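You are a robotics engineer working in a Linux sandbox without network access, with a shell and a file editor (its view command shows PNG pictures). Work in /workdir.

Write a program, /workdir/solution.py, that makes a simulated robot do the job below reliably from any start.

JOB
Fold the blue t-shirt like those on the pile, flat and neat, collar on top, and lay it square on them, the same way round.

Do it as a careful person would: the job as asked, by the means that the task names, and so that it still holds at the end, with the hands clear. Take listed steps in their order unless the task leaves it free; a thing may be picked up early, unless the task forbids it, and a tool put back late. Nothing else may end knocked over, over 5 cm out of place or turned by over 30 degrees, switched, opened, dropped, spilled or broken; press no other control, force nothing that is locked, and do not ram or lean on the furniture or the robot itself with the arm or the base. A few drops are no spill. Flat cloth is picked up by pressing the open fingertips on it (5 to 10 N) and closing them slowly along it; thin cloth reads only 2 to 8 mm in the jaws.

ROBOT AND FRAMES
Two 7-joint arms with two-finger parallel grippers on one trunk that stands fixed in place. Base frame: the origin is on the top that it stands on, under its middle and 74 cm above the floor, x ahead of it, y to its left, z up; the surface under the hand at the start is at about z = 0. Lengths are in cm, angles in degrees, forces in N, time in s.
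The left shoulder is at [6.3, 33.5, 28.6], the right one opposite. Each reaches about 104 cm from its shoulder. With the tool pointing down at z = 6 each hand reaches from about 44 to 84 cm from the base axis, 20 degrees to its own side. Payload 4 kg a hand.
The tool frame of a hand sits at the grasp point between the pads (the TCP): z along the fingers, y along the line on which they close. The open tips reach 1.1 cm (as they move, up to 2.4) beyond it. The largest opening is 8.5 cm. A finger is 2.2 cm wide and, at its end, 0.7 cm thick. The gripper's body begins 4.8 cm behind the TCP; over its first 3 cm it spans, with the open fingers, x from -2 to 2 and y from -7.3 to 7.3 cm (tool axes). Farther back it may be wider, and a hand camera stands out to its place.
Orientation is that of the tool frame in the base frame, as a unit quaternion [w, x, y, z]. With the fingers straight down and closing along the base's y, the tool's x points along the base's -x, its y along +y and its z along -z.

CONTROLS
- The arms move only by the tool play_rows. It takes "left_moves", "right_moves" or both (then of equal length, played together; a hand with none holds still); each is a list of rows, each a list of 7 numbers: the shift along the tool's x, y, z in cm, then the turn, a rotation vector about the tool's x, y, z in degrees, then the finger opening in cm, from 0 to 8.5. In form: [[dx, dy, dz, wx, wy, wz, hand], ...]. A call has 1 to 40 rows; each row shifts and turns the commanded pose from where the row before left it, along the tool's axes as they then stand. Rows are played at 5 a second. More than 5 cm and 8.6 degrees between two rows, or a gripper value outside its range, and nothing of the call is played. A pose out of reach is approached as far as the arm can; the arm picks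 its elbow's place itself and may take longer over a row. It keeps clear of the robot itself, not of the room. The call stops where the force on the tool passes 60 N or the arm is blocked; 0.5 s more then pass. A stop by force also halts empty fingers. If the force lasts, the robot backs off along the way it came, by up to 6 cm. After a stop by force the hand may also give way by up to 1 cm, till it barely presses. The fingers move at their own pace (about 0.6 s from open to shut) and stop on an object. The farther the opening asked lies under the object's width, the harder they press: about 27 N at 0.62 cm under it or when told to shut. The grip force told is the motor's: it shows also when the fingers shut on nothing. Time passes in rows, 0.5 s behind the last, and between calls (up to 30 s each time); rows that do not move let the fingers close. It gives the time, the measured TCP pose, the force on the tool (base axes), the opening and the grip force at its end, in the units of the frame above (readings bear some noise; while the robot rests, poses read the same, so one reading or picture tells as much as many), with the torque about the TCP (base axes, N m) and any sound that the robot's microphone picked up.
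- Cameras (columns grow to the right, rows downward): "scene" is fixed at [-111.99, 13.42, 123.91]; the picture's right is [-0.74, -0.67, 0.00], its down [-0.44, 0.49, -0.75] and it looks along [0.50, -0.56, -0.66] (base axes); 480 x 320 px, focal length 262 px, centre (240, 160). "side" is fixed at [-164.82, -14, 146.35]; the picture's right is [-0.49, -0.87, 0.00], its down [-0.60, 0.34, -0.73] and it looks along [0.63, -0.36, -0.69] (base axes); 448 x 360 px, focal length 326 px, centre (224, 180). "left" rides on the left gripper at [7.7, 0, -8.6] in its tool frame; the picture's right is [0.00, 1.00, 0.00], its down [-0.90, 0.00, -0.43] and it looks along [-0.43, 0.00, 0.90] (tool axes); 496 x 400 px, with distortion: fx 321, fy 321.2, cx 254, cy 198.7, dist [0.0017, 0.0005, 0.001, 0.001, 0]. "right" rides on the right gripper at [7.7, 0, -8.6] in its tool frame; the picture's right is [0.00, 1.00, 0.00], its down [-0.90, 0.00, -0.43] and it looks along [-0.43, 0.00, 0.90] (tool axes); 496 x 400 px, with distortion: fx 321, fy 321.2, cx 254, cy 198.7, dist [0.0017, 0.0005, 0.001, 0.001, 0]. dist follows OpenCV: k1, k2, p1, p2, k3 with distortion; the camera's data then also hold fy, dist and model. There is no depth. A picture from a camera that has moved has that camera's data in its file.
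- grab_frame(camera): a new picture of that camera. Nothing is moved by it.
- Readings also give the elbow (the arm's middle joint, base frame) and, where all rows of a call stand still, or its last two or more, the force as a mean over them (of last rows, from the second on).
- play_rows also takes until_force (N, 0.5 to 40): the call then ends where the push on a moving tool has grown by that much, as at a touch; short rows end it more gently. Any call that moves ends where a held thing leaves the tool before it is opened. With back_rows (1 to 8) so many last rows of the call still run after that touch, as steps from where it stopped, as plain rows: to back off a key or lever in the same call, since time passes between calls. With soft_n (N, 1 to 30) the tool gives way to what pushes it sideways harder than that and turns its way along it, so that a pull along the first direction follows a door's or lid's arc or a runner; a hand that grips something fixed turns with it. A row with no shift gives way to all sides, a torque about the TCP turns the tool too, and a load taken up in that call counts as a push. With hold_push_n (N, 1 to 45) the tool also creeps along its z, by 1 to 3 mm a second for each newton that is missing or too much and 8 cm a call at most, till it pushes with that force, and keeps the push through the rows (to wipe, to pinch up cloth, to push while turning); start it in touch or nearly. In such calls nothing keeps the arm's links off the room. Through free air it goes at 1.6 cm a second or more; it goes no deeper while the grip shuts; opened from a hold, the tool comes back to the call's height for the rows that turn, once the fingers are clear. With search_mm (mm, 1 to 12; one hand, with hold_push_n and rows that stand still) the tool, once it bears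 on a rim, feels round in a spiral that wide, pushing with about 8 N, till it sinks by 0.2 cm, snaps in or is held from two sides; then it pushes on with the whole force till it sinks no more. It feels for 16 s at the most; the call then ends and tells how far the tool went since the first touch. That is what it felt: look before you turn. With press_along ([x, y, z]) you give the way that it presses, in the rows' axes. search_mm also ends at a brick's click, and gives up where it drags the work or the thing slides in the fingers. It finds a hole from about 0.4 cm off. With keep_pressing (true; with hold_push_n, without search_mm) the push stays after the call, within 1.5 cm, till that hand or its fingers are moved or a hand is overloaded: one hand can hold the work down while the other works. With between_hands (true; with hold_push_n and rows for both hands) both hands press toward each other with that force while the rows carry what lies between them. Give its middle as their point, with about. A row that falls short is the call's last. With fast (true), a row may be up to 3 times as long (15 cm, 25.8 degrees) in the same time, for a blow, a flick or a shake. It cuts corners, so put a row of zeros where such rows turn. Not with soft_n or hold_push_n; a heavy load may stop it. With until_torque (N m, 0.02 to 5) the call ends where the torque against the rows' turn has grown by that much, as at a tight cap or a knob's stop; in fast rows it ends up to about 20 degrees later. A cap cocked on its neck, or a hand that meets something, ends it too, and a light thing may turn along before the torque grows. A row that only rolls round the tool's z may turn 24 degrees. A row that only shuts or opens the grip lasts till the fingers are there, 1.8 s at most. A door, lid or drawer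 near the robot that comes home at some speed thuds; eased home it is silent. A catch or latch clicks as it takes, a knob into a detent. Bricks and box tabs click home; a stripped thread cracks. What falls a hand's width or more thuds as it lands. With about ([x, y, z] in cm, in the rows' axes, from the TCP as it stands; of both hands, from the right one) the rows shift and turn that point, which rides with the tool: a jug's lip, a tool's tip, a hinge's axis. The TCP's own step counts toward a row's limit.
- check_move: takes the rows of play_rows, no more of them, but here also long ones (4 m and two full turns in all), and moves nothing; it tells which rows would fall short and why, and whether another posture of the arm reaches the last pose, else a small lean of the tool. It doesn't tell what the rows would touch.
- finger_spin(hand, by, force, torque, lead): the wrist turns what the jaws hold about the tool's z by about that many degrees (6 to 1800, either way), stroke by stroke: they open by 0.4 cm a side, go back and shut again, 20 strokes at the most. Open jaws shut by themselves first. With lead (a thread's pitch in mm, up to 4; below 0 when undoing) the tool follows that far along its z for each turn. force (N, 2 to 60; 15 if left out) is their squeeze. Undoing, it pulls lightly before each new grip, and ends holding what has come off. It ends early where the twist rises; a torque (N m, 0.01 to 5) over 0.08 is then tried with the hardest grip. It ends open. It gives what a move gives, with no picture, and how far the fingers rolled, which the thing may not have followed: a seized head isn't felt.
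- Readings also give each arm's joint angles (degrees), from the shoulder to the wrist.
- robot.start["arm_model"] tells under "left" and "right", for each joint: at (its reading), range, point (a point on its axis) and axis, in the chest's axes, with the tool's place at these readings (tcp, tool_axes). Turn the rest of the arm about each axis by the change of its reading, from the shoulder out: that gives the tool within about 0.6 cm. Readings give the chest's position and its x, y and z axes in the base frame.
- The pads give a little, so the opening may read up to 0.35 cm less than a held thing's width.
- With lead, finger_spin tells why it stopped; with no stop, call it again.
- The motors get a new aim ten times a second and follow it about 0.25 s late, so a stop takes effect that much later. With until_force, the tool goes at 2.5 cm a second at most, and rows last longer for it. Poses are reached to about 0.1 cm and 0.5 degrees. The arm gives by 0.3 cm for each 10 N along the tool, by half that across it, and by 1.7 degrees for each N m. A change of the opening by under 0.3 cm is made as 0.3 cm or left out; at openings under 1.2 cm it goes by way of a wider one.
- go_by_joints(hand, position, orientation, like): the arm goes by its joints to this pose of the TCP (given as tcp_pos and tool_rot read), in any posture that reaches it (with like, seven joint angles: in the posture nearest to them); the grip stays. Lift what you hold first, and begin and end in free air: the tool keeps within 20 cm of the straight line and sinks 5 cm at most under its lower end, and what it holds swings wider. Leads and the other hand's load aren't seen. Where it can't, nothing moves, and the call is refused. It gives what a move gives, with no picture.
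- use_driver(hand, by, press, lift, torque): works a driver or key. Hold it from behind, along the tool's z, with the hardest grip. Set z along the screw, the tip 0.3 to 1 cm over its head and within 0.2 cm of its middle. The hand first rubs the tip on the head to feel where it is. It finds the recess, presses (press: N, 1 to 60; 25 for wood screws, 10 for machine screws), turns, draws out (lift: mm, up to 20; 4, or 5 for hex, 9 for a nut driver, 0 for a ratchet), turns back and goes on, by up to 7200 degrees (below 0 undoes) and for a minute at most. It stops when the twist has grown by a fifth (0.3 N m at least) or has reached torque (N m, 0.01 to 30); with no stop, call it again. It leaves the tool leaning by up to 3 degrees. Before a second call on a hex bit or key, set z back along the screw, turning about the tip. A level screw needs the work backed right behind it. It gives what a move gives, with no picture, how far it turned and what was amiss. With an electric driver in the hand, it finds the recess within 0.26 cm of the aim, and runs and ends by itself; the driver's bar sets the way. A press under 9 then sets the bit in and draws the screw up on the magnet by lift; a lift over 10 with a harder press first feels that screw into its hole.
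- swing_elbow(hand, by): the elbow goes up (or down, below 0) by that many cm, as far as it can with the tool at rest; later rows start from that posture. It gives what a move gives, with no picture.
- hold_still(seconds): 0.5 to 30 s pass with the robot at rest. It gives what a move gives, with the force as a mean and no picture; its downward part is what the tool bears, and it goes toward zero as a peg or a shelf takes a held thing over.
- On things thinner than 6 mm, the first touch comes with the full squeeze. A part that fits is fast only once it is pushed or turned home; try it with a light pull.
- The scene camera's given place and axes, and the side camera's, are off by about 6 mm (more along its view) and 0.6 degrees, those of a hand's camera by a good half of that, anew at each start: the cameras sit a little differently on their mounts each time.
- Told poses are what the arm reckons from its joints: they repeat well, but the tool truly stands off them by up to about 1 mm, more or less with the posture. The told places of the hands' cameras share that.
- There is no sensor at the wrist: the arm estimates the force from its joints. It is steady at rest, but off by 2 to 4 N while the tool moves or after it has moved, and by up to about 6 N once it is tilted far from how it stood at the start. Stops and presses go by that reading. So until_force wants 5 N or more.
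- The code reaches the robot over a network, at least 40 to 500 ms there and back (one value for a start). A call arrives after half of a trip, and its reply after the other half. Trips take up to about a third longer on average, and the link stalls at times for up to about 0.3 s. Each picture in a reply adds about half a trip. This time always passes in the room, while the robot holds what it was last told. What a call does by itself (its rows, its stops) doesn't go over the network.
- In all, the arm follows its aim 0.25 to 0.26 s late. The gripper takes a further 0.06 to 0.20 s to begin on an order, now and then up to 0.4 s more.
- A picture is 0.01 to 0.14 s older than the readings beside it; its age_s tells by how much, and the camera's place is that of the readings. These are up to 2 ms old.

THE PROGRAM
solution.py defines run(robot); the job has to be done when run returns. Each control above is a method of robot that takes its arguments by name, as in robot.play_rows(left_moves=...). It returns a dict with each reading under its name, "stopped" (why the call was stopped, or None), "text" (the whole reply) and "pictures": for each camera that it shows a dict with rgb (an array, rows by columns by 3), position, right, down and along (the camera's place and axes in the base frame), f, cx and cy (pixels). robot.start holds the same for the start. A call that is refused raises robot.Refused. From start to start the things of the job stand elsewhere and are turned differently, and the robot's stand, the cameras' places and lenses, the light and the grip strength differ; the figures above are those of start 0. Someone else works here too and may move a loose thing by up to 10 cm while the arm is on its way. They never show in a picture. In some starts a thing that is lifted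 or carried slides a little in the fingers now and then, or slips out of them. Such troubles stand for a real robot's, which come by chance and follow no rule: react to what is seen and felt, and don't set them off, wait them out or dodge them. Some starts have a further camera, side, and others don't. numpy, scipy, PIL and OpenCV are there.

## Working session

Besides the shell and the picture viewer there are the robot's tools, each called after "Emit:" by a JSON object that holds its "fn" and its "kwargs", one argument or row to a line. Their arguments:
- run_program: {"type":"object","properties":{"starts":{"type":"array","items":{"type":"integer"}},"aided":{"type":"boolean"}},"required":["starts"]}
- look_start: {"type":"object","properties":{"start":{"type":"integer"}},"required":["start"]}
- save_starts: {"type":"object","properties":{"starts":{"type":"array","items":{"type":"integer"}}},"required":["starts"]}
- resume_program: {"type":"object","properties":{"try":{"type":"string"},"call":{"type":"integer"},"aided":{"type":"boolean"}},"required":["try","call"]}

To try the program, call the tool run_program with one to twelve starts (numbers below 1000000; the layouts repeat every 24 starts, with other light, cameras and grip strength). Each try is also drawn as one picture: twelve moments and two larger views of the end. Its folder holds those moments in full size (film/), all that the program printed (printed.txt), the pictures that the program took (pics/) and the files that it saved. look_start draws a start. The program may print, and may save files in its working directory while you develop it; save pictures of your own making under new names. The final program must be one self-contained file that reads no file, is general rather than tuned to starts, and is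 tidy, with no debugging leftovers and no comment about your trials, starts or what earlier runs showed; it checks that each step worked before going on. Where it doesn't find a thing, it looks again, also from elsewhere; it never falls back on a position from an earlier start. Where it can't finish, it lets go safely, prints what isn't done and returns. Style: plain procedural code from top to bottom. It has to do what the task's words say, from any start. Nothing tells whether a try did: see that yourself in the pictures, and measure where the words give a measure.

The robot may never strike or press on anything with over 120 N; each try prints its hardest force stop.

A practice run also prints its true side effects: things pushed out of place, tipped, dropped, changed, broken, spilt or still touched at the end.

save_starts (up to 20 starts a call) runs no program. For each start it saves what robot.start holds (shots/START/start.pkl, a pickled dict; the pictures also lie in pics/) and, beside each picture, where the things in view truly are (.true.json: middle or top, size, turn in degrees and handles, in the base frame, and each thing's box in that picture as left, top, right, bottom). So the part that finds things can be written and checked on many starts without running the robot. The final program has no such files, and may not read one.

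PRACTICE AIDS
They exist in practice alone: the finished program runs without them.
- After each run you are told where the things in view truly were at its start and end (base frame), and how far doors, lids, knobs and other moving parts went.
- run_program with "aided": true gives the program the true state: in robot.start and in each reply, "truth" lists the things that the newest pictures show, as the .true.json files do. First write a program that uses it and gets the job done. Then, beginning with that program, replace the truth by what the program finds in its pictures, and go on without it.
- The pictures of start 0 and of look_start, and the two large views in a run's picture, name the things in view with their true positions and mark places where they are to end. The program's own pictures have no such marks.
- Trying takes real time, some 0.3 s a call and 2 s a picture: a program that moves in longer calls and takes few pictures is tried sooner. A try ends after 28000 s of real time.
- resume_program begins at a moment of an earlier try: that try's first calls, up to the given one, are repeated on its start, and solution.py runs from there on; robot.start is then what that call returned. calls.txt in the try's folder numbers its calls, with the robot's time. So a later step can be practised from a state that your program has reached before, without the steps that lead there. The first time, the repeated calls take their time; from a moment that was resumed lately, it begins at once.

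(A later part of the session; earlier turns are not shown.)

Emit:
{"fn": "run_program", "kwargs": {
  "starts": [0,1,2,3,5,7,8,11,15,16,17,20],
  "aided": true
}}

```text
start 0: the program crashed; ended at 14 s after 10 calls; force stops 0; side effects: none; picture: runs/019_start0/film.png
truly, at the start (base frame, cm): blue t-shirt middle [32.8, -20.2, 3.3], its own corners (two of the hem, then the upper outer ends) [[40.0, -40.8, 0.2], [12.1, -16.6, 0.2], [34.7, -7.3, 0.1], [42.3, -17.0, 0.1]], the middle of its top edge [35.7, -17.9, 7.3], 25% lying open; folded blue t-shirt middle [53.4, -58.2, 2.9], turned -44.0 degrees; folded blue t-shirt middle [54.3, -56.6, 0.9], turned -46.0 degrees
truly, at the end (base frame, cm): blue t-shirt middle [32.8, -20.2, 3.3], its own corners (two of the hem, then the upper outer ends) [[40.0, -40.8, 0.2], [12.1, -16.6, 0.2], [34.7, -7.3, 0.1], [42.3, -17.0, 0.1]], the middle of its top edge [35.7, -17.9, 7.3], 25% lying open; folded blue t-shirt middle [53.4, -58.2, 2.9], turned -44.0 degrees; folded blue t-shirt middle [54.3, -56.6, 0.9], turned -46.0 degrees
 [41, 32, -14, 46, -9, 101, 110] dE3 c0 [-9, 25, 11, 53, 10, 98, -70] dE1 c0
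   cam 3
   R [50.7, 64.0, 28.6] pole [78.3, 44.9] L [97.4, 17.3, 28.6]
[7s t=6.3] play  l:[45.2, 28.3, 41.4] [-13, -11, 15] Fz0.7 o8.51 r:[-0.3, 49.6, 14.4] [0, 0, 90] Fz-0.4 o0.0
      J [41, 32, -14, 46, -9, 101, 110] dE3 c0 [-25, 38, 8, 83, -6, 59, -56] dE1 c0
[11s t=10.8] play stopped in row 19 (right hand): the force on the tool changed by as much as was asked; the commanded pose now lies on the row's line, as far along as the tool got l:[45.2, 28.3, 41.4] [-13, -11, 15] Fz0.8 o8.51 r:[-0.2, 49.5, 6.3] [0, 0, 90] Fz-0.3 o0.0
      J [41, 32, -14, 46, -9, 101, 110] dE3 c0 [-26, 45, 6, 88, -6, 48, -56] dE1 c0
[12s t=11.8] play  l:[45.2, 28.3, 41.4] [-13, -11, 15] Fz0.7 o8.51 r:[-0.2, 49.6, 14.4] [0, 0, 90] Fz0.3 o0.0
      J [41, 32, -14, 46, -9, 101, 110] dE3 c0 [-25, 38, 7, 83, -5, 59, -56] dE1 c0
   * pile {'frame': ('F', [0.2, 30.7], 0.8), 'sun': [-0.2, 49.6], 'width': 27.31, 'length': 35.16} 3.93
   true pile [-0.6, 48.3, 2.9] 1.0
[14s t=13.5] play  l:[45.2, 38.4, 43.4] [-5, -16, 45] Fz-0.2 o8.51 r:[-0.2, 49.6, 14.4] [0, 0, 90] Fz0.4 o0.0
      J [66, 27, 12, 50, -18, 93, 76] dE1 c0 [-25, 38, 7, 83, -5, 59, -56] dE1 c0
   cam 4
Traceback (most recent call last):
  File "solution.py", line 939, in run
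    hem = locate_hem(cams)
  File "solution.py", line 758, in locate_hem
    show("corners", [(c["tip"], c["flaw"]) for c in corners])  # dbg
    ~~~~^^^^^^^^^^^^^^^^^^^^^^^^^^^^^^^^^^^^^^^^^^^^^^^^^^^^^
  File "solution.py", line 679, in show
    print('   *', tag, *[f(x) for x in xs], flush=True)
                         ~^^^
  File "solution.py", line 676, in f
    if isinstance(x, (list, tuple)): return [f(v) for v in x]
                                             ~^^^
  File "solution.py", line 675, in f
    if isinstance(x, tuple) and len(x) == 2 and np.shape(x[0]) == (2,): return ('F', UW(x[0]), round(float(wrap(heading(-x[1]) - heading(state['wall'][0]))), 1))
                                                                                                                ~~~~~~~^^^^^^^
  File "solution.py", line 40, in heading
    return np.degrees(np.arctan2(v[1], v[0]))
                                 ~^^^
IndexError: invalid index to scalar variable.

start 1: the program crashed; ended at 15 s after 10 calls; force stops 0; side effects: none; picture: runs/019_start1/film.png
truly, at the start (base frame, cm): blue t-shirt middle [29.4, -17.0, 3.3], its own corners (two of the hem, then the upper outer ends) [[14.9, -33.3, 0.2], [22.5, 2.8, 0.2], [41.6, -12.4, 0.1], [36.8, -23.8, 0.1]], the middle of its top edge [32.8, -18.4, 7.3], 25% lying open; folded blue t-shirt middle [19.8, -57.8, 2.9], turned -93.0 degrees; folded blue t-shirt middle [21.5, -57.9, 0.9], turned -96.0 degrees
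truly, at the end (base frame, cm): blue t-shirt middle [29.4, -17.0, 3.3], its own corners (two of the hem, then the upper outer ends) [[14.9, -33.3, 0.2], [22.5, 2.8, 0.2], [41.6, -12.4, 0.1], [36.8, -23.8, 0.1]], the middle of its top edge [32.8, -18.4, 7.3], 25% lying open; folded blue t-shirt middle [19.8, -57.8, 2.9], turned -93.0 degrees; folded blue t-shirt middle [21.5, -57.9, 0.9], turned -96.0 degrees
35, 53, 53, -46, 90, 74] dE9 c0 [-12, 2, 30, 83, 12, 104, -121] dE0 c0
   cam 3
   R [24.7, 58.9, 28.6] pole [57.7, 64.9] L [90.7, 58.9, 28.6]
[12s t=7.8] play  l:[33.5, 36.0, 40.7] [-4, -21, 60] Fz2.7 o8.53 r:[-0.0, 47.1, 14.4] [9, 3, 15] Fz0.0 o0.0
      J [85, 35, 53, 53, -46, 90, 74] dE9 c0 [-50, 11, 30, 133, -24, 41, -66] dE3 c0
[16s t=12.3] play stopped in row 19 (right hand): the force on the tool changed by as much as was asked; the commanded pose now lies on the row's line, as far along as the tool got l:[33.5, 36.0, 40.7] [-4, -21, 60] Fz2.5 o8.53 r:[-0.1, 47.1, 6.3] [9, 3, 15] Fz0.8 o0.0
      J [85, 35, 53, 53, -46, 90, 74] dE9 c0 [-61, 25, 19, 138, -45, 25, -44] dE4 c0
[19s t=13.3] play  l:[33.5, 36.0, 40.7] [-4, -21, 60] Fz2.3 o8.53 r:[-0.0, 47.0, 14.3] [10, 2, 15] Fz0.6 o0.0
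      J [85, 35, 53, 53, -46, 90, 74] dE9 c0 [-50, 11, 31, 133, -26, 40, -64] dE3 c0
   * pile {'frame': ('F', [-0.8, 27.7], -2.8), 'sun': [-0.0, 46.6], 'width': 27.45, 'length': 35.35} 3.8
   true pile [-0.1, 45.1, 2.9] -3.0
[20s t=14.9] play  l:[44.6, 40.3, 43.8] [-7, -13, 60] Fz1.4 o8.53 r:[-0.0, 47.0, 14.4] [10, 3, 15] Fz-0.6 o0.0
      J [92, 24, 56, 62, -36, 99, 75] dE9 c0 [-50, 11, 31, 133, -25, 41, -64] dE3 c0
   cam 4
Traceback (most recent call last):
  File "solution.py", line 939, in run
    hem = locate_hem(cams)
  File "solution.py", line 758, in locate_hem
    show("corners", [(c["tip"], c["flaw"]) for c in corners])  # dbg
    ~~~~^^^^^^^^^^^^^^^^^^^^^^^^^^^^^^^^^^^^^^^^^^^^^^^^^^^^^
  File "solution.py", line 679, in show
    print('   *', tag, *[f(x) for x in xs], flush=True)
                         ~^^^
  File "solution.py", line 676, in f
    if isinstance(x, (list, tuple)): return [f(v) for v in x]
                                             ~^^^
  File "solution.py", line 675, in f
    if isinstance(x, tuple) and len(x) == 2 and np.shape(x[0]) == (2,): return ('F', UW(x[0]), round(float(wrap(heading(-x[1]) - heading(state['wall'][0]))), 1))
                                                                                                                ~~~~~~~^^^^^^^
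  File "solution.py", line 40, in heading
    return np.degrees(np.arctan2(v[1], v[0]))
                                 ~^^^
IndexError: invalid index to scalar variable.

start 2: the program crashed; ended at 15 s after 10 calls; force stops 0; side effects: none; picture: runs/019_start2/film.png
truly, at the start (base frame, cm): blue t-shirt middle [38.8, -23.8, 3.3], its own corners (two of the hem, then the upper outer ends) [[45.1, -44.6, 0.2], [18.3, -19.2, 0.2], [41.3, -11.0, 0.1], [48.4, -21.0, 0.1]], the middle of its top edge [41.8, -21.6, 7.3], 25% lying open; folded blue t-shirt middle [55.9, -61.8, 2.9], turned -46.0 degrees; folded blue t-shirt middle [56.9, -60.5, 0.9], turned -49.0 degrees
truly, at the end (base frame, cm): blue t-shirt middle [38.8, -23.8, 3.3], its own corners (two of the hem, then the upper outer ends) [[45.1, -44.6, 0.2], [18.3, -19.2, 0.2], [41.3, -11.0, 0.1], [48.4, -21.0, 0.1]], the middle of its top edge [41.8, -21.6, 7.3], 25% lying open; folded blue t-shirt middle [55.9, -61.8, 2.9], turned -46.0 degrees; folded blue t-shirt middle [56.9, -60.5, 0.9], turned -49.0 degrees; yellow lead middle [78.5, -82.2, 0.2]
6, 32, -4, 46, -15, 102, 113] dE1 c0 [-16, 28, 1, 49, 16, 99, -100] dE0 c0
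   cam 3
   R [56.3, 63.7, 28.6] pole [83.8, 44.6] L [102.9, 17.0, 28.6]
[10s t=7.2] play  l:[50.8, 28.3, 41.4] [-13, -11, 15] Fz2.3 o8.53 r:[-0.2, 49.5, 14.4] [0, 0, 61] Fz-1.0 o0.0
      J [46, 32, -4, 46, -15, 102, 113] dE1 c0 [-33, 45, -4, 70, 3, 65, -91] dE2 c0
[16s t=11.7] play stopped in row 19 (right hand): the force on the tool changed by as much as was asked; the commanded pose now lies on the row's line, as far along as the tool got l:[50.8, 28.3, 41.4] [-12, -11, 15] Fz2.4 o8.53 r:[-0.3, 49.6, 6.2] [0, 0, 61] Fz0.4 o0.0
      J [46, 32, -4, 46, -15, 102, 113] dE1 c0 [-32, 51, -3, 74, 3, 55, -90] dE1 c0
[17s t=12.7] play  l:[50.8, 28.3, 41.4] [-13, -11, 15] Fz2.3 o8.53 r:[-0.0, 49.6, 14.4] [0, 0, 61] Fz0.1 o0.0
      J [46, 32, -4, 46, -15, 102, 113] dE1 c0 [-32, 45, -2, 70, 2, 65, -90] dE1 c0
   * pile {'frame': ('F', [-0.1, 30.4], -0.8), 'sun': [-0.0, 49.6], 'width': 27.88, 'length': 35.72} 3.87
   true pile [0.6, 48.8, 2.9] -1.0
[19s t=14.4] play  l:[47.0, 34.9, 42.8] [-4, -21, 60] Fz1.0 o8.53 r:[-0.0, 49.6, 14.3] [0, 0, 61] Fz0.6 o0.0
      J [70, 28, 32, 54, -32, 89, 73] dE5 c0 [-32, 45, -2, 70, 2, 65, -90] dE1 c0
   cam 4
Traceback (most recent call last):
  File "solution.py", line 939, in run
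    hem = locate_hem(cams)
  File "solution.py", line 758, in locate_hem
    show("corners", [(c["tip"], c["flaw"]) for c in corners])  # dbg
    ~~~~^^^^^^^^^^^^^^^^^^^^^^^^^^^^^^^^^^^^^^^^^^^^^^^^^^^^^
  File "solution.py", line 679, in show
    print('   *', tag, *[f(x) for x in xs], flush=True)
                         ~^^^
  File "solution.py", line 676, in f
    if isinstance(x, (list, tuple)): return [f(v) for v in x]
                                             ~^^^
  File "solution.py", line 675, in f
    if isinstance(x, tuple) and len(x) == 2 and np.shape(x[0]) == (2,): return ('F', UW(x[0]), round(float(wrap(heading(-x[1]) - heading(state['wall'][0]))), 1))
                                                                                                                ~~~~~~~^^^^^^^
  File "solution.py", line 40, in heading
    return np.degrees(np.arctan2(v[1], v[0]))
                                 ~^^^
IndexError: invalid index to scalar variable.

start 3: the program crashed; ended at 17 s after 10 calls; force stops 0; side effects: none; picture: runs/019_start3/film.png
truly, at the start (base frame, cm): blue t-shirt middle [30.5, -18.6, 3.3], its own corners (two of the hem, then the upper outer ends) [[19.4, -37.3, 0.2], [20.0, -0.4, 0.2], [41.6, -11.8, 0.1], [39.1, -23.8, 0.1]], the middle of its top edge [34.2, -19.4, 7.3], 25% lying open; folded blue t-shirt middle [16.7, -58.9, 2.9], turned -89.0 degrees; folded blue t-shirt middle [18.4, -58.4, 0.9], turned -91.0 degrees
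truly, at the end (base frame, cm): blue t-shirt middle [30.5, -18.6, 3.3], its own corners (two of the hem, then the upper outer ends) [[19.4, -37.3, 0.2], [20.0, -0.4, 0.2], [41.6, -11.8, 0.1], [39.1, -23.8, 0.1]], the middle of its top edge [34.2, -19.4, 7.3], 25% lying open; folded blue t-shirt middle [16.7, -58.9, 2.9], turned -89.0 degrees; folded blue t-shirt middle [18.4, -58.4, 0.9], turned -91.0 degrees
 54, 53, -46, 91, 74] dE9 c0 [-17, 0, 28, 85, 14, 102, -118] dE1 c0
   cam 3
   R [25.8, 58.9, 28.6] pole [58.8, 64.9] L [91.8, 58.9, 28.6]
[12s t=8.9] play  l:[34.6, 36.0, 40.7] [-3, -21, 60] Fz-1.1 o8.53 r:[-0.1, 50.2, 14.4] [9, 3, 15] Fz-0.3 o0.0
      J [85, 35, 54, 53, -46, 91, 74] dE9 c0 [-56, 12, 32, 132, -24, 42, -60] dE4 c0
[16s t=13.3] play stopped in row 18 (right hand): the force on the tool changed by as much as was asked; the commanded pose now lies on the row's line, as far along as the tool got l:[34.6, 36.0, 40.7] [-3, -21, 60] Fz-1.0 o8.53 r:[-0.2, 50.2, 6.4] [9, 3, 15] Fz-0.5 o0.0
      J [85, 35, 54, 53, -46, 91, 74] dE9 c0 [-66, 26, 22, 137, -44, 28, -38] dE5 c0
[18s t=14.4] play  l:[34.6, 36.0, 40.7] [-3, -21, 60] Fz-1.3 o8.53 r:[-0.3, 50.1, 14.4] [10, 2, 15] Fz-0.1 o0.0
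      J [85, 35, 54, 53, -46, 91, 74] dE9 c0 [-54, 12, 33, 132, -25, 42, -59] dE4 c0
   * pile {'frame': ('F', [0.4, 31.0], 1.1), 'sun': [-0.1, 49.7], 'width': 27.13, 'length': 34.89} 3.9
   true pile [-0.1, 48.2, 2.9] 1.0
[21s t=17.1] play  l:[43.7, 39.3, 43.8] [-7, -13, 60] Fz0.4 o8.53 r:[-0.3, 50.2, 14.4] [10, 3, 15] Fz0.2 o0.0
      J [88, 28, 56, 56, -39, 102, 74] dE9 c0 [-55, 13, 33, 132, -25, 43, -58] dE4 c0
   cam 4
Traceback (most recent call last):
  File "solution.py", line 939, in run
    hem = locate_hem(cams)
  File "solution.py", line 758, in locate_hem
    show("corners", [(c["tip"], c["flaw"]) for c in corners])  # dbg
    ~~~~^^^^^^^^^^^^^^^^^^^^^^^^^^^^^^^^^^^^^^^^^^^^^^^^^^^^^
  File "solution.py", line 679, in show
    print('   *', tag, *[f(x) for x in xs], flush=True)
                         ~^^^
  File "solution.py", line 676, in f
    if isinstance(x, (list, tuple)): return [f(v) for v in x]
                                             ~^^^
  File "solution.py", line 675, in f
    if isinstance(x, tuple) and len(x) == 2 and np.shape(x[0]) == (2,): return ('F', UW(x[0]), round(float(wrap(heading(-x[1]) - heading(state['wall'][0]))), 1))
                                                                                                                ~~~~~~~^^^^^^^
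  File "solution.py", line 40, in heading
    return np.degrees(np.arctan2(v[1], v[0]))
                                 ~^^^
IndexError: invalid index to scalar variable.

start 5: the program crashed; ended at 14 s after 10 calls; force stops 0; side effects: none; picture: runs/019_start5/film.png
truly, at the start (base frame, cm): blue t-shirt middle [36.2, -25.6, 3.3], its own corners (two of the hem, then the upper outer ends) [[36.2, -47.4, 0.2], [17.9, -15.3, 0.2], [42.3, -14.1, 0.1], [46.3, -25.8, 0.1]], the middle of its top edge [39.7, -24.4, 7.3], 25% lying open; folded blue t-shirt middle [56.8, -60.3, 2.9], turned -48.0 degrees; folded blue t-shirt middle [58.0, -59.1, 0.9], turned -50.0 degrees
truly, at the end (base frame, cm): blue t-shirt middle [36.2, -25.6, 3.3], its own corners (two of the hem, then the upper outer ends) [[36.2, -47.4, 0.2], [17.9, -15.3, 0.2], [42.3, -14.1, 0.1], [46.3, -25.8, 0.1]], the middle of its top edge [39.7, -24.4, 7.3], 25% lying open; folded blue t-shirt middle [56.8, -60.3, 2.9], turned -48.0 degrees; folded blue t-shirt middle [58.0, -59.1, 0.9], turned -50.0 degrees
J [48, 32, -1, 46, -17, 102, 113] dE1 c0 [-15, 30, 4, 44, 12, 101, -68] dE0 c0
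   cam 3
   R [55.3, 63.2, 28.6] pole [82.9, 44.1] L [102.0, 16.5, 28.6]
[6s t=6.5] play  l:[49.8, 28.4, 41.4] [-13, -11, 15] Fz-0.6 o8.53 r:[0.2, 48.6, 14.2] [0, 0, 90] Fz0.5 o0.0
      J [48, 32, -1, 46, -17, 102, 113] dE1 c0 [-30, 44, 0, 72, 0, 64, -60] dE1 c0
[11s t=10.9] play stopped in row 19 (right hand): the force on the tool changed by as much as was asked; the commanded pose now lies on the row's line, as far along as the tool got l:[49.8, 28.3, 41.4] [-13, -11, 15] Fz-0.4 o8.53 r:[0.1, 48.7, 6.2] [0, 0, 90] Fz0.5 o0.0
      J [48, 32, -1, 46, -17, 102, 113] dE1 c0 [-30, 49, 1, 78, -1, 53, -59] dE0 c0
[12s t=11.9] play  l:[49.8, 28.3, 41.4] [-13, -11, 15] Fz-0.7 o8.53 r:[0.1, 48.8, 14.4] [0, 0, 90] Fz-0.2 o0.0
      J [48, 32, -1, 46, -17, 102, 113] dE1 c0 [-30, 43, 1, 73, -1, 64, -59] dE0 c0
   * pile {'frame': ('F', [-1.0, 29.9], -3.3), 'sun': [0.0, 48.7], 'width': 27.24, 'length': 35.02} 3.81
   true pile [0.1, 46.6, 2.9] -3.0
[14s t=13.7] play  l:[45.9, 36.0, 42.8] [-9, -19, 45] Fz-1.7 o8.53 r:[0.1, 48.7, 14.3] [0, 0, 90] Fz0.4 o0.0
      J [56, 32, 3, 44, -20, 93, 79] dE0 c0 [-30, 43, 1, 73, -1, 64, -59] dE0 c0
   cam 4
Traceback (most recent call last):
  File "solution.py", line 939, in run
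    hem = locate_hem(cams)
  File "solution.py", line 758, in locate_hem
    show("corners", [(c["tip"], c["flaw"]) for c in corners])  # dbg
    ~~~~^^^^^^^^^^^^^^^^^^^^^^^^^^^^^^^^^^^^^^^^^^^^^^^^^^^^^
  File "solution.py", line 679, in show
    print('   *', tag, *[f(x) for x in xs], flush=True)
                         ~^^^
  File "solution.py", line 676, in f
    if isinstance(x, (list, tuple)): return [f(v) for v in x]
                                             ~^^^
  File "solution.py", line 675, in f
    if isinstance(x, tuple) and len(x) == 2 and np.shape(x[0]) == (2,): return ('F', UW(x[0]), round(float(wrap(heading(-x[1]) - heading(state['wall'][0]))), 1))
                                                                                                                ~~~~~~~^^^^^^^
  File "solution.py", line 40, in heading
    return np.degrees(np.arctan2(v[1], v[0]))
                                 ~^^^
IndexError: invalid index to scalar variable.

start 7: the program crashed; ended at 15 s after 10 calls; force stops 0; side effects: none; picture: runs/019_start7/film.png
truly, at the start (base frame, cm): blue t-shirt middle [17.1, -7.5, 3.3], its own corners (two of the hem, then the upper outer ends) [[25.9, -27.4, 0.2], [-3.8, -5.5, 0.2], [18.0, 5.5, 0.1], [26.3, -3.5, 0.1]], the middle of its top edge [19.8, -4.9, 7.3], 24% lying open; folded blue t-shirt middle [38.0, -44.7, 2.9], turned -44.0 degrees; folded blue t-shirt middle [38.9, -43.2, 0.9], turned -47.0 degrees; yellow lead middle [60.8, -64.5, 0.2]
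truly, at the end (base frame, cm): blue t-shirt middle [17.1, -7.5, 3.3], its own corners (two of the hem, then the upper outer ends) [[25.9, -27.4, 0.2], [-3.8, -5.5, 0.2], [18.0, 5.5, 0.1], [26.3, -3.5, 0.1]], the middle of its top edge [19.8, -4.9, 7.3], 24% lying open; folded blue t-shirt middle [38.0, -44.7, 2.9], turned -44.0 degrees; folded blue t-shirt middle [38.9, -43.2, 0.9], turned -47.0 degrees; yellow lead middle [60.8, -64.5, 0.2]; blue lead middle [69.1, -72.9, 0.2]
, -23, 45, -4, 101, 107] dE4 c0 [7, 9, 10, 75, 12, 103, -115] dE0 c0
   cam 3
   R [30.3, 63.7, 28.6] pole [58.0, 44.9] L [77.3, 17.5, 28.6]
[8s t=7.1] play  l:[25.0, 28.3, 41.4] [-13, -11, 15] Fz1.2 o8.53 r:[-0.3, 50.7, 14.4] [4, 7, 60] Fz2.3 o0.0
      J [38, 34, -23, 45, -4, 101, 107] dE4 c0 [-23, 17, 8, 122, -15, 42, -78] dE1 c0
[12s t=11.5] play stopped in row 19 (right hand): the force on the tool changed by as much as was asked; the commanded pose now lies on the row's line, as far along as the tool got l:[25.0, 28.4, 41.4] [-13, -11, 15] Fz1.1 o8.53 r:[-0.4, 50.7, 6.3] [4, 6, 60] Fz3.9 o0.0
      J [38, 34, -23, 45, -4, 101, 107] dE4 c0 [-26, 28, 4, 128, -22, 26, -70] dE0 c0
[14s t=12.6] play  l:[25.0, 28.4, 41.4] [-13, -11, 15] Fz1.0 o8.53 r:[-0.2, 50.9, 14.4] [4, 6, 60] Fz2.9 o0.0
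      J [38, 34, -23, 45, -4, 101, 107] dE4 c0 [-22, 17, 10, 123, -16, 42, -77] dE1 c0
   * pile {'frame': ('F', [0.4, 31.7], 1.3), 'sun': [-0.1, 50.5], 'width': 27.09, 'length': 34.96} 3.86
   true pile [-0.5, 49.1, 2.9] 1.5
[16s t=15.1] play  l:[34.3, 38.6, 43.7] [-14, -4, 15] Fz0.5 o8.53 r:[-0.2, 50.9, 14.4] [4, 7, 60] Fz1.7 o0.0
      J [50, 28, -25, 50, -4, 105, 91] dE5 c0 [-22, 17, 10, 123, -16, 42, -77] dE1 c0
   cam 4
Traceback (most recent call last):
  File "solution.py", line 939, in run
    hem = locate_hem(cams)
  File "solution.py", line 758, in locate_hem
    show("corners", [(c["tip"], c["flaw"]) for c in corners])  # dbg
    ~~~~^^^^^^^^^^^^^^^^^^^^^^^^^^^^^^^^^^^^^^^^^^^^^^^^^^^^^
  File "solution.py", line 679, in show
    print('   *', tag, *[f(x) for x in xs], flush=True)
                         ~^^^
  File "solution.py", line 676, in f
    if isinstance(x, (list, tuple)): return [f(v) for v in x]
                                             ~^^^
  File "solution.py", line 675, in f
    if isinstance(x, tuple) and len(x) == 2 and np.shape(x[0]) == (2,): return ('F', UW(x[0]), round(float(wrap(heading(-x[1]) - heading(state['wall'][0]))), 1))
                                                                                                                ~~~~~~~^^^^^^^
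  File "solution.py", line 40, in heading
    return np.degrees(np.arctan2(v[1], v[0]))
                                 ~^^^
IndexError: invalid index to scalar variable.

start 8: the program crashed; ended at 17 s after 10 calls; force stops 0; side effects: none; picture: runs/019_start8/film.png
truly, at the start (base frame, cm): blue t-shirt middle [27.9, -13.8, 3.3], its own corners (two of the hem, then the upper outer ends) [[18.3, -33.3, 0.2], [16.0, 3.6, 0.2], [38.4, -6.1, 0.1], [36.9, -18.3, 0.1]], the middle of its top edge [31.6, -14.2, 7.3], 25% lying open; folded blue t-shirt middle [16.1, -59.0, 2.9], turned -89.0 degrees; folded blue t-shirt middle [17.8, -58.4, 0.9], turned -91.0 degrees; yellow plug middle [29.2, -86.0, 0.6], turned -90.0 degrees
truly, at the end (base frame, cm): blue t-shirt middle [27.9, -13.8, 3.3], its own corners (two of the hem, then the upper outer ends) [[18.3, -33.3, 0.2], [16.0, 3.6, 0.2], [38.4, -6.1, 0.1], [36.9, -18.3, 0.1]], the middle of its top edge [31.6, -14.2, 7.3], 25% lying open; folded blue t-shirt middle [16.1, -59.0, 2.9], turned -89.0 degrees; folded blue t-shirt middle [17.8, -58.4, 0.9], turned -91.0 degrees; yellow lead middle [17.4, -88.6, 0.2]; blue plug middle [29.2, -97.8, 0.5], turned -90.0 degrees; blue lead middle [17.4, -100.4, 0.2]
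 31, 26, 52, -28, 84, 66] dE4 c0 [-26, 0, 19, 85, 14, 102, -118] dE0 c0
   cam 3
   R [26.2, 58.6, 28.6] pole [59.2, 64.6] L [92.2, 58.6, 28.6]
[11s t=8.3] play  l:[34.9, 36.1, 40.8] [-3, -21, 60] Fz-0.5 o8.52 r:[0.1, 50.1, 14.4] [9, 3, 15] Fz0.3 o0.0
      J [74, 31, 26, 52, -28, 84, 66] dE4 c0 [-66, 12, 20, 131, -21, 42, -63] dE2 c0
[15s t=12.8] play stopped in row 18 (right hand): the force on the tool changed by as much as was asked; the commanded pose now lies on the row's line, as far along as the tool got l:[34.9, 36.1, 40.8] [-3, -21, 60] Fz-0.8 o8.52 r:[-0.2, 50.1, 6.4] [9, 3, 15] Fz2.3 o0.0
      J [74, 31, 26, 52, -28, 84, 66] dE4 c0 [-73, 25, 13, 136, -36, 26, -46] dE2 c0
[18s t=14.3] play  l:[34.9, 36.1, 40.8] [-3, -21, 60] Fz-0.8 o8.52 r:[-0.1, 50.0, 14.4] [10, 2, 15] Fz1.8 o0.0
      J [74, 31, 26, 52, -28, 84, 66] dE4 c0 [-64, 12, 22, 131, -22, 42, -62] dE2 c0
   * pile {'frame': ('F', [0.4, 30.6], 1.2), 'sun': [-0.1, 49.6], 'width': 27.44, 'length': 35.32} 3.93
   true pile [0.2, 48.5, 2.9] 1.0
[20s t=16.2] play  l:[47.5, 41.3, 43.7] [-7, -14, 60] Fz-1.5 o8.52 r:[-0.1, 50.0, 14.3] [10, 2, 15] Fz1.9 o0.0
      J [77, 17, 25, 66, -21, 92, 65] dE3 c0 [-64, 12, 22, 131, -22, 42, -62] dE2 c0
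   cam 4
Traceback (most recent call last):
  File "solution.py", line 939, in run
    hem = locate_hem(cams)
  File "solution.py", line 758, in locate_hem
    show("corners", [(c["tip"], c["flaw"]) for c in corners])  # dbg
    ~~~~^^^^^^^^^^^^^^^^^^^^^^^^^^^^^^^^^^^^^^^^^^^^^^^^^^^^^
  File "solution.py", line 679, in show
    print('   *', tag, *[f(x) for x in xs], flush=True)
                         ~^^^
  File "solution.py", line 676, in f
    if isinstance(x, (list, tuple)): return [f(v) for v in x]
                                             ~^^^
  File "solution.py", line 675, in f
    if isinstance(x, tuple) and len(x) == 2 and np.shape(x[0]) == (2,): return ('F', UW(x[0]), round(float(wrap(heading(-x[1]) - heading(state['wall'][0]))), 1))
                                                                                                                ~~~~~~~^^^^^^^
  File "solution.py", line 40, in heading
    return np.degrees(np.arctan2(v[1], v[0]))
                                 ~^^^
IndexError: invalid index to scalar variable.

start 11: the program crashed; ended at 14 s after 10 calls; force stops 0; side effects: none; picture: runs/019_start11/film.png
truly, at the start (base frame, cm): blue t-shirt middle [33.5, -23.7, 3.3], its own corners (two of the hem, then the upper outer ends) [[37.1, -45.1, 0.2], [13.7, -16.6, 0.2], [37.5, -11.3, 0.1], [43.4, -22.1, 0.1]], the middle of its top edge [36.7, -21.8, 7.3], 25% lying open; folded blue t-shirt middle [57.2, -54.5, 2.9], turned -43.0 degrees; folded blue t-shirt middle [57.9, -52.9, 0.9], turned -45.0 degrees
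truly, at the end (base frame, cm): blue t-shirt middle [33.5, -23.7, 3.3], its own corners (two of the hem, then the upper outer ends) [[37.1, -45.1, 0.2], [13.7, -16.6, 0.2], [37.5, -11.3, 0.1], [43.4, -22.1, 0.1]], the middle of its top edge [36.7, -21.8, 7.3], 25% lying open; folded blue t-shirt middle [57.2, -54.5, 2.9], turned -43.0 degrees; folded blue t-shirt middle [57.9, -52.9, 0.9], turned -45.0 degrees; yellow plug middle [81.4, -68.5, 0.6], turned -45.0 degrees; yellow lead middle [75.0, -78.6, 0.2]; yellow plug middle [85.1, -72.1, 0.6], turned -45.0 degrees
      J [36, 34, -27, 46, -2, 100, 106] dE5 c0 [-7, 29, 7, 46, 12, 102, -74] dE1 c0
   cam 3
   R [51.2, 64.2, 28.6] pole [79.0, 45.4] L [98.3, 18.0, 28.6]
[10s t=6.4] play  l:[46.0, 28.3, 41.4] [-12, -11, 15] Fz0.1 o8.5 r:[-0.2, 44.6, 14.3] [0, 0, 90] Fz0.4 o0.0
      J [36, 34, -27, 46, -2, 100, 106] dE5 c0 [-24, 41, 1, 78, -1, 61, -64] dE0 c0
[15s t=10.7] play stopped in row 18 (right hand): the force on the tool changed by as much as was asked; the commanded pose now lies on the row's line, as far along as the tool got l:[46.0, 28.3, 41.4] [-12, -11, 15] Fz0.2 o8.5 r:[-0.1, 44.7, 6.2] [0, 0, 90] Fz1.3 o0.0
      J [36, 34, -27, 46, -2, 100, 106] dE5 c0 [-24, 47, 2, 83, -2, 50, -64] dE0 c0
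[16s t=11.7] play  l:[46.0, 28.3, 41.4] [-12, -11, 15] Fz0.3 o8.5 r:[-0.1, 44.8, 14.4] [0, 0, 90] Fz0.8 o0.0
      J [36, 34, -27, 46, -2, 100, 106] dE5 c0 [-24, 40, 2, 79, -2, 61, -63] dE0 c0
   * pile {'frame': ('F', [0.7, 26.0], 2.1), 'sun': [-0.1, 44.7], 'width': 27.17, 'length': 34.91} 3.88
   true pile [0.0, 42.8, 2.9] 2.5
[18s t=13.4] play  l:[44.7, 40.8, 43.4] [-5, -16, 45] Fz-1.1 o8.5 r:[-0.1, 44.8, 14.3] [0, 0, 90] Fz0.8 o0.0
      J [65, 30, 6, 44, -16, 94, 73] dE0 c0 [-24, 41, 2, 78, -2, 61, -63] dE0 c0
   cam 4
Traceback (most recent call last):
  File "solution.py", line 939, in run
    hem = locate_hem(cams)
  File "solution.py", line 758, in locate_hem
    show("corners", [(c["tip"], c["flaw"]) for c in corners])  # dbg
    ~~~~^^^^^^^^^^^^^^^^^^^^^^^^^^^^^^^^^^^^^^^^^^^^^^^^^^^^^
  File "solution.py", line 679, in show
    print('   *', tag, *[f(x) for x in xs], flush=True)
                         ~^^^
  File "solution.py", line 676, in f
    if isinstance(x, (list, tuple)): return [f(v) for v in x]
                                             ~^^^
  File "solution.py", line 675, in f
    if isinstance(x, tuple) and len(x) == 2 and np.shape(x[0]) == (2,): return ('F', UW(x[0]), round(float(wrap(heading(-x[1]) - heading(state['wall'][0]))), 1))
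                                                                                                                ~~~~~~~^^^^^^^
  File "solution.py", line 40, in heading
    return np.degrees(np.arctan2(v[1], v[0]))
                                 ~^^^
IndexError: invalid index to scalar variable.

start 15: the program crashed; ended at 15 s after 10 calls; force stops 0; side effects: none; picture: runs/019_start15/film.png
truly, at the start (base frame, cm): blue t-shirt middle [30.3, -16.8, 3.3], its own corners (two of the hem, then the upper outer ends) [[21.8, -36.8, 0.2], [17.6, -0.1, 0.2], [40.5, -8.6, 0.1], [39.5, -20.9, 0.1]], the middle of its top edge [34.1, -17.0, 7.3], 25% lying open; folded blue t-shirt middle [23.4, -59.0, 2.9], turned -88.0 degrees; folded blue t-shirt middle [25.0, -58.3, 0.9], turned -90.0 degrees
truly, at the end (base frame, cm): blue t-shirt middle [30.3, -16.8, 3.3], its own corners (two of the hem, then the upper outer ends) [[21.8, -36.8, 0.2], [17.6, -0.1, 0.2], [40.5, -8.6, 0.1], [39.5, -20.9, 0.1]], the middle of its top edge [34.1, -17.0, 7.3], 25% lying open; folded blue t-shirt middle [23.4, -59.0, 2.9], turned -88.0 degrees; folded blue t-shirt middle [25.0, -58.3, 0.9], turned -90.0 degrees; yellow plug middle [29.2, -86.0, 0.6], turned -90.0 degrees; yellow lead middle [17.4, -88.6, 0.2]; yellow plug middle [29.2, -91.2, 0.6], turned -90.0 degrees
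 J [85, 34, 52, 53, -44, 90, 73] dE9 c0 [-7, 8, 37, 77, 9, 104, -120] dE3 c0
   cam 3
   R [25.7, 58.4, 28.6] pole [58.7, 64.4] L [91.7, 58.4, 28.6]
[9s t=6.8] play  l:[34.5, 36.1, 40.8] [-4, -21, 60] Fz2.8 o8.5 r:[-0.3, 43.3, 14.4] [9, 3, 15] Fz2.0 o0.0
      J [85, 34, 52, 53, -44, 90, 74] dE9 c0 [-48, 14, 26, 129, -25, 42, -72] dE3 c0
[13s t=11.4] play stopped in row 19 (right hand): the force on the tool changed by as much as was asked; the commanded pose now lies on the row's line, as far along as the tool got l:[34.5, 36.1, 40.8] [-3, -21, 60] Fz2.7 o8.5 r:[-0.3, 43.2, 6.2] [9, 3, 15] Fz3.4 o0.0
      J [85, 34, 52, 53, -44, 90, 73] dE9 c0 [-57, 27, 16, 135, -43, 26, -53] dE4 c0
[15s t=12.5] play  l:[34.5, 36.1, 40.8] [-3, -21, 60] Fz2.8 o8.5 r:[-0.3, 43.1, 14.3] [10, 2, 15] Fz-0.9 o0.0
      J [85, 34, 52, 53, -44, 90, 73] dE9 c0 [-47, 14, 28, 130, -26, 40, -71] dE4 c0
   * pile {'frame': ('F', [0.7, 23.9], 2.3), 'sun': [-0.2, 42.7], 'width': 27.18, 'length': 35.07} 3.7
   true pile [-0.3, 41.0, 2.9] 2.0
[17s t=14.2] play  l:[44.5, 39.1, 43.8] [-7, -13, 60] Fz0.3 o8.5 r:[-0.3, 43.1, 14.2] [10, 2, 15] Fz-0.9 o0.0
      J [89, 26, 54, 59, -36, 100, 74] dE9 c0 [-47, 14, 28, 130, -26, 41, -71] dE4 c0
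   cam 4
Traceback (most recent call last):
  File "solution.py", line 939, in run
    hem = locate_hem(cams)
  File "solution.py", line 758, in locate_hem
    show("corners", [(c["tip"], c["flaw"]) for c in corners])  # dbg
    ~~~~^^^^^^^^^^^^^^^^^^^^^^^^^^^^^^^^^^^^^^^^^^^^^^^^^^^^^
  File "solution.py", line 679, in show
    print('   *', tag, *[f(x) for x in xs], flush=True)
                         ~^^^
  File "solution.py", line 676, in f
    if isinstance(x, (list, tuple)): return [f(v) for v in x]
                                             ~^^^
  File "solution.py", line 675, in f
    if isinstance(x, tuple) and len(x) == 2 and np.shape(x[0]) == (2,): return ('F', UW(x[0]), round(float(wrap(heading(-x[1]) - heading(state['wall'][0]))), 1))
                                                                                                                ~~~~~~~^^^^^^^
  File "solution.py", line 40, in heading
    return np.degrees(np.arctan2(v[1], v[0]))
                                 ~^^^
IndexError: invalid index to scalar variable.

start 16: the program crashed; ended at 16 s after 10 calls; force stops 0; side effects: none; picture: runs/019_start16/film.png
truly, at the start (base frame, cm): blue t-shirt middle [33.8, -20.1, 3.3], its own corners (two of the hem, then the upper outer ends) [[37.7, -41.5, 0.2], [14.0, -13.2, 0.2], [37.8, -7.6, 0.1], [43.7, -18.4, 0.1]], the middle of its top edge [37.1, -18.2, 7.3], 25% lying open; folded blue t-shirt middle [59.1, -51.7, 2.9], turned -47.0 degrees; folded blue t-shirt middle [60.2, -50.5, 0.9], turned -49.0 degrees
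truly, at the end (base frame, cm): blue t-shirt middle [33.8, -20.1, 3.3], its own corners (two of the hem, then the upper outer ends) [[37.7, -41.5, 0.2], [14.0, -13.2, 0.2], [37.8, -7.6, 0.1], [43.7, -18.4, 0.1]], the middle of its top edge [37.1, -18.2, 7.3], 25% lying open; folded blue t-shirt middle [59.1, -51.7, 2.9], turned -47.0 degrees; folded blue t-shirt middle [60.2, -50.5, 0.9], turned -49.0 degrees
32, -3, 46, -15, 102, 114] dE1 c0 [3, 28, 15, 49, 10, 102, -108] dE2 c0
   cam 3
   R [51.1, 64.5, 28.6] pole [78.7, 45.4] L [97.8, 17.8, 28.6]
[8s t=8.1] play  l:[45.6, 28.3, 41.5] [-13, -11, 15] Fz-2.3 o8.52 r:[-0.2, 42.1, 14.4] [0, 0, 60] Fz-0.9 o0.0
      J [45, 32, -3, 46, -15, 102, 114] dE1 c0 [-17, 42, 8, 76, -6, 62, -94] dE2 c0
[12s t=12.6] play stopped in row 19 (right hand): the force on the tool changed by as much as was asked; the commanded pose now lies on the row's line, as far along as the tool got l:[45.6, 28.3, 41.5] [-13, -11, 15] Fz-2.2 o8.52 r:[-0.2, 42.2, 6.2] [0, 0, 60] Fz-0.1 o0.0
      J [45, 32, -3, 46, -15, 102, 114] dE1 c0 [-18, 48, 8, 81, -8, 52, -92] dE2 c0
[14s t=13.8] play  l:[45.6, 28.3, 41.5] [-13, -11, 15] Fz-2.2 o8.52 r:[-0.1, 42.1, 14.4] [0, 0, 60] Fz-2.3 o0.0
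      J [45, 32, -3, 46, -15, 102, 114] dE1 c0 [-16, 42, 9, 76, -7, 63, -94] dE2 c0
   * pile {'frame': ('F', [-0.4, 23.5], -1.7), 'sun': [0.0, 42.2], 'width': 27.54, 'length': 35.02} 3.8
   true pile [0.3, 40.1, 2.9] -2.0
[16s t=15.6] play  l:[45.8, 37.8, 43.5] [-5, -16, 45] Fz-0.7 o8.52 r:[-0.2, 42.1, 14.4] [0, 0, 60] Fz-1.5 o0.0
      J [70, 27, 23, 52, -24, 94, 81] dE3 c0 [-16, 42, 9, 76, -7, 63, -94] dE2 c0
   cam 4
Traceback (most recent call last):
  File "solution.py", line 939, in run
    hem = locate_hem(cams)
  File "solution.py", line 758, in locate_hem
    show("corners", [(c["tip"], c["flaw"]) for c in corners])  # dbg
    ~~~~^^^^^^^^^^^^^^^^^^^^^^^^^^^^^^^^^^^^^^^^^^^^^^^^^^^^^
  File "solution.py", line 679, in show
    print('   *', tag, *[f(x) for x in xs], flush=True)
                         ~^^^
  File "solution.py", line 676, in f
    if isinstance(x, (list, tuple)): return [f(v) for v in x]
                                             ~^^^
  File "solution.py", line 675, in f
    if isinstance(x, tuple) and len(x) == 2 and np.shape(x[0]) == (2,): return ('F', UW(x[0]), round(float(wrap(heading(-x[1]) - heading(state['wall'][0]))), 1))
                                                                                                                ~~~~~~~^^^^^^^
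  File "solution.py", line 40, in heading
    return np.degrees(np.arctan2(v[1], v[0]))
                                 ~^^^
IndexError: invalid index to scalar variable.

start 17: the program crashed; ended at 18 s after 10 calls; force stops 0; side effects: none; picture: runs/019_start17/film.png
truly, at the start (base frame, cm): blue t-shirt middle [26.2, -13.7, 3.3], its own corners (two of the hem, then the upper outer ends) [[17.3, -33.6, 0.2], [13.6, 3.1, 0.2], [36.4, -5.6, 0.1], [35.3, -17.9, 0.1]], the middle of its top edge [29.9, -14.0, 7.3], 25% lying open; folded blue t-shirt middle [18.3, -58.6, 2.9], turned -89.0 degrees; folded blue t-shirt middle [20.0, -58.2, 0.9], turned -92.0 degrees
truly, at the end (base frame, cm): blue t-shirt middle [26.2, -13.7, 3.3], its own corners (two of the hem, then the upper outer ends) [[17.3, -33.6, 0.2], [13.6, 3.1, 0.2], [36.4, -5.6, 0.1], [35.3, -17.9, 0.1]], the middle of its top edge [29.9, -14.0, 7.3], 25% lying open; folded blue t-shirt middle [18.3, -58.6, 2.9], turned -89.0 degrees; folded blue t-shirt middle [20.0, -58.2, 0.9], turned -92.0 degrees
 20, 51, -25, 84, 64] dE3 c0 [66, 0, 112, 84, 13, 102, -118] dE1 c0
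   cam 3
   R [25.3, 58.9, 28.6] pole [58.3, 64.9] L [91.3, 58.9, 28.6]
[12s t=9.3] play  l:[34.1, 36.0, 40.8] [-4, -21, 60] Fz-0.3 o8.52 r:[-0.1, 48.7, 14.3] [10, 3, 15] Fz-0.3 o0.0
      J [71, 31, 20, 52, -25, 84, 64] dE3 c0 [58, -15, 134, 132, 1, 38, -88] dE6 c0
[16s t=13.8] play stopped in row 19 (right hand): the force on the tool changed by as much as was asked; the commanded pose now lies on the row's line, as far along as the tool got l:[34.1, 36.0, 40.8] [-4, -21, 60] Fz-0.4 o8.52 r:[-0.2, 48.7, 6.4] [9, 3, 15] Fz-0.8 o0.0
      J [71, 31, 20, 51, -25, 84, 64] dE3 c0 [72, -28, 148, 138, 15, 19, -100] dE8 c0
[18s t=15.0] play  l:[34.1, 36.0, 40.8] [-4, -21, 60] Fz-0.7 o8.52 r:[-0.2, 48.6, 14.3] [10, 2, 15] Fz-2.1 o0.0
      J [71, 31, 20, 51, -25, 84, 64] dE3 c0 [56, -15, 132, 133, 2, 37, -90] dE6 c0
   * pile {'frame': ('F', [-0.1, 29.4], 0.0), 'sun': [-0.1, 48.3], 'width': 27.2, 'length': 35.1} 3.87
   true pile [-0.3, 46.6, 2.9] 1.0
[21s t=17.5] play  l:[46.8, 43.9, 43.7] [-7, -13, 60] Fz-0.2 o8.52 r:[-0.2, 48.6, 14.3] [10, 2, 15] Fz-1.8 o0.0
      J [76, 15, 18, 67, -18, 91, 60] dE2 c0 [56, -15, 132, 133, 2, 37, -90] dE6 c0
   cam 4
Traceback (most recent call last):
  File "solution.py", line 939, in run
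    hem = locate_hem(cams)
  File "solution.py", line 758, in locate_hem
    show("corners", [(c["tip"], c["flaw"]) for c in corners])  # dbg
    ~~~~^^^^^^^^^^^^^^^^^^^^^^^^^^^^^^^^^^^^^^^^^^^^^^^^^^^^^
  File "solution.py", line 679, in show
    print('   *', tag, *[f(x) for x in xs], flush=True)
                         ~^^^
  File "solution.py", line 676, in f
    if isinstance(x, (list, tuple)): return [f(v) for v in x]
                                             ~^^^
  File "solution.py", line 675, in f
    if isinstance(x, tuple) and len(x) == 2 and np.shape(x[0]) == (2,): return ('F', UW(x[0]), round(float(wrap(heading(-x[1]) - heading(state['wall'][0]))), 1))
                                                                                                                ~~~~~~~^^^^^^^
  File "solution.py", line 40, in heading
    return np.degrees(np.arctan2(v[1], v[0]))
                                 ~^^^
IndexError: invalid index to scalar variable.

start 20: the program crashed; ended at 13 s after 10 calls; force stops 0; side effects: none; picture: runs/019_start20/film.png
truly, at the start (base frame, cm): blue t-shirt middle [31.1, -18.5, 3.3], its own corners (two of the hem, then the upper outer ends) [[20.0, -37.2, 0.2], [20.6, -0.3, 0.2], [42.3, -11.7, 0.1], [39.7, -23.7, 0.1]], the middle of its top edge [34.8, -19.2, 7.3], 25% lying open; folded blue t-shirt middle [17.3, -59.6, 2.9], turned -89.0 degrees; folded blue t-shirt middle [19.0, -59.1, 0.9], turned -91.0 degrees; yellow plug middle [29.2, -86.0, 0.6], turned -90.0 degrees; yellow plug middle [29.2, -91.2, 0.6], turned -90.0 degrees
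truly, at the end (base frame, cm): blue t-shirt middle [31.1, -18.5, 3.3], its own corners (two of the hem, then the upper outer ends) [[20.0, -37.2, 0.2], [20.6, -0.3, 0.2], [42.3, -11.7, 0.1], [39.7, -23.7, 0.1]], the middle of its top edge [34.8, -19.2, 7.3], 25% lying open; folded blue t-shirt middle [17.3, -59.6, 2.9], turned -89.0 degrees; folded blue t-shirt middle [19.0, -59.1, 0.9], turned -91.0 degrees; yellow lead middle [17.4, -88.6, 0.2]; yellow plug middle [29.2, -91.2, 0.6], turned -90.0 degrees; blue plug middle [29.2, -97.8, 0.5], turned -90.0 degrees; blue lead middle [17.4, -100.4, 0.2]
2, 32, 41, 54, -37, 87, 70] dE7 c0 [-33, 1, 13, 83, 13, 102, -117] dE0 c0
   cam 3
   R [26.8, 58.2, 28.6] pole [59.8, 63.9] L [92.8, 57.6, 28.6]
[7s t=5.7] play  l:[35.6, 36.1, 40.8] [-4, -21, 60] Fz1.8 o8.53 r:[-0.0, 49.4, 14.4] [9, 3, 15] Fz1.2 o0.0
      J [82, 32, 41, 54, -37, 87, 70] dE7 c0 [-73, 12, 11, 130, -18, 41, -67] dE1 c0
[12s t=10.0] play stopped in row 18 (right hand): the force on the tool changed by as much as was asked; the commanded pose now lies on the row's line, as far along as the tool got l:[35.6, 36.1, 40.8] [-4, -21, 60] Fz1.7 o8.53 r:[-0.1, 49.3, 6.4] [10, 3, 15] Fz0.6 o0.0
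      J [82, 32, 41, 54, -37, 87, 70] dE7 c0 [-79, 26, 4, 135, -30, 24, -53] dE0 c0
[13s t=11.0] play  l:[35.6, 36.1, 40.8] [-4, -21, 60] Fz1.3 o8.53 r:[-0.2, 49.4, 14.4] [10, 2, 15] Fz-0.4 o0.0
      J [82, 32, 41, 54, -37, 87, 70] dE7 c0 [-72, 12, 13, 130, -19, 41, -66] dE1 c0
   * pile {'frame': ('F', [0.2, 30.0], 0.6), 'sun': [-0.0, 48.9], 'width': 27.3, 'length': 35.16} 3.91
   true pile [0.1, 47.1, 2.9] 0.5
[15s t=12.5] play  l:[44.3, 38.0, 43.8] [-7, -13, 60] Fz-0.1 o8.53 r:[-0.1, 49.3, 14.3] [10, 3, 15] Fz-0.1 o0.0
      J [80, 26, 40, 55, -31, 99, 70] dE6 c0 [-71, 13, 13, 130, -19, 41, -66] dE1 c0
   cam 4
Traceback (most recent call last):
  File "solution.py", line 939, in run
    hem = locate_hem(cams)
  File "solution.py", line 758, in locate_hem
    show("corners", [(c["tip"], c["flaw"]) for c in corners])  # dbg
    ~~~~^^^^^^^^^^^^^^^^^^^^^^^^^^^^^^^^^^^^^^^^^^^^^^^^^^^^^
  File "solution.py", line 679, in show
    print('   *', tag, *[f(x) for x in xs], flush=True)
                         ~^^^
  File "solution.py", line 676, in f
    if isinstance(x, (list, tuple)): return [f(v) for v in x]
                                             ~^^^
  File "solution.py", line 675, in f
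    if isinstance(x, tuple) and len(x) == 2 and np.shape(x[0]) == (2,): return ('F', UW(x[0]), round(float(wrap(heading(-x[1]) - heading(state['wall'][0]))), 1))
                                                                                                                ~~~~~~~^^^^^^^
  File "solution.py", line 40, in heading
    return np.degrees(np.arctan2(v[1], v[0]))
                                 ~^^^
IndexError: invalid index to scalar variable.
```

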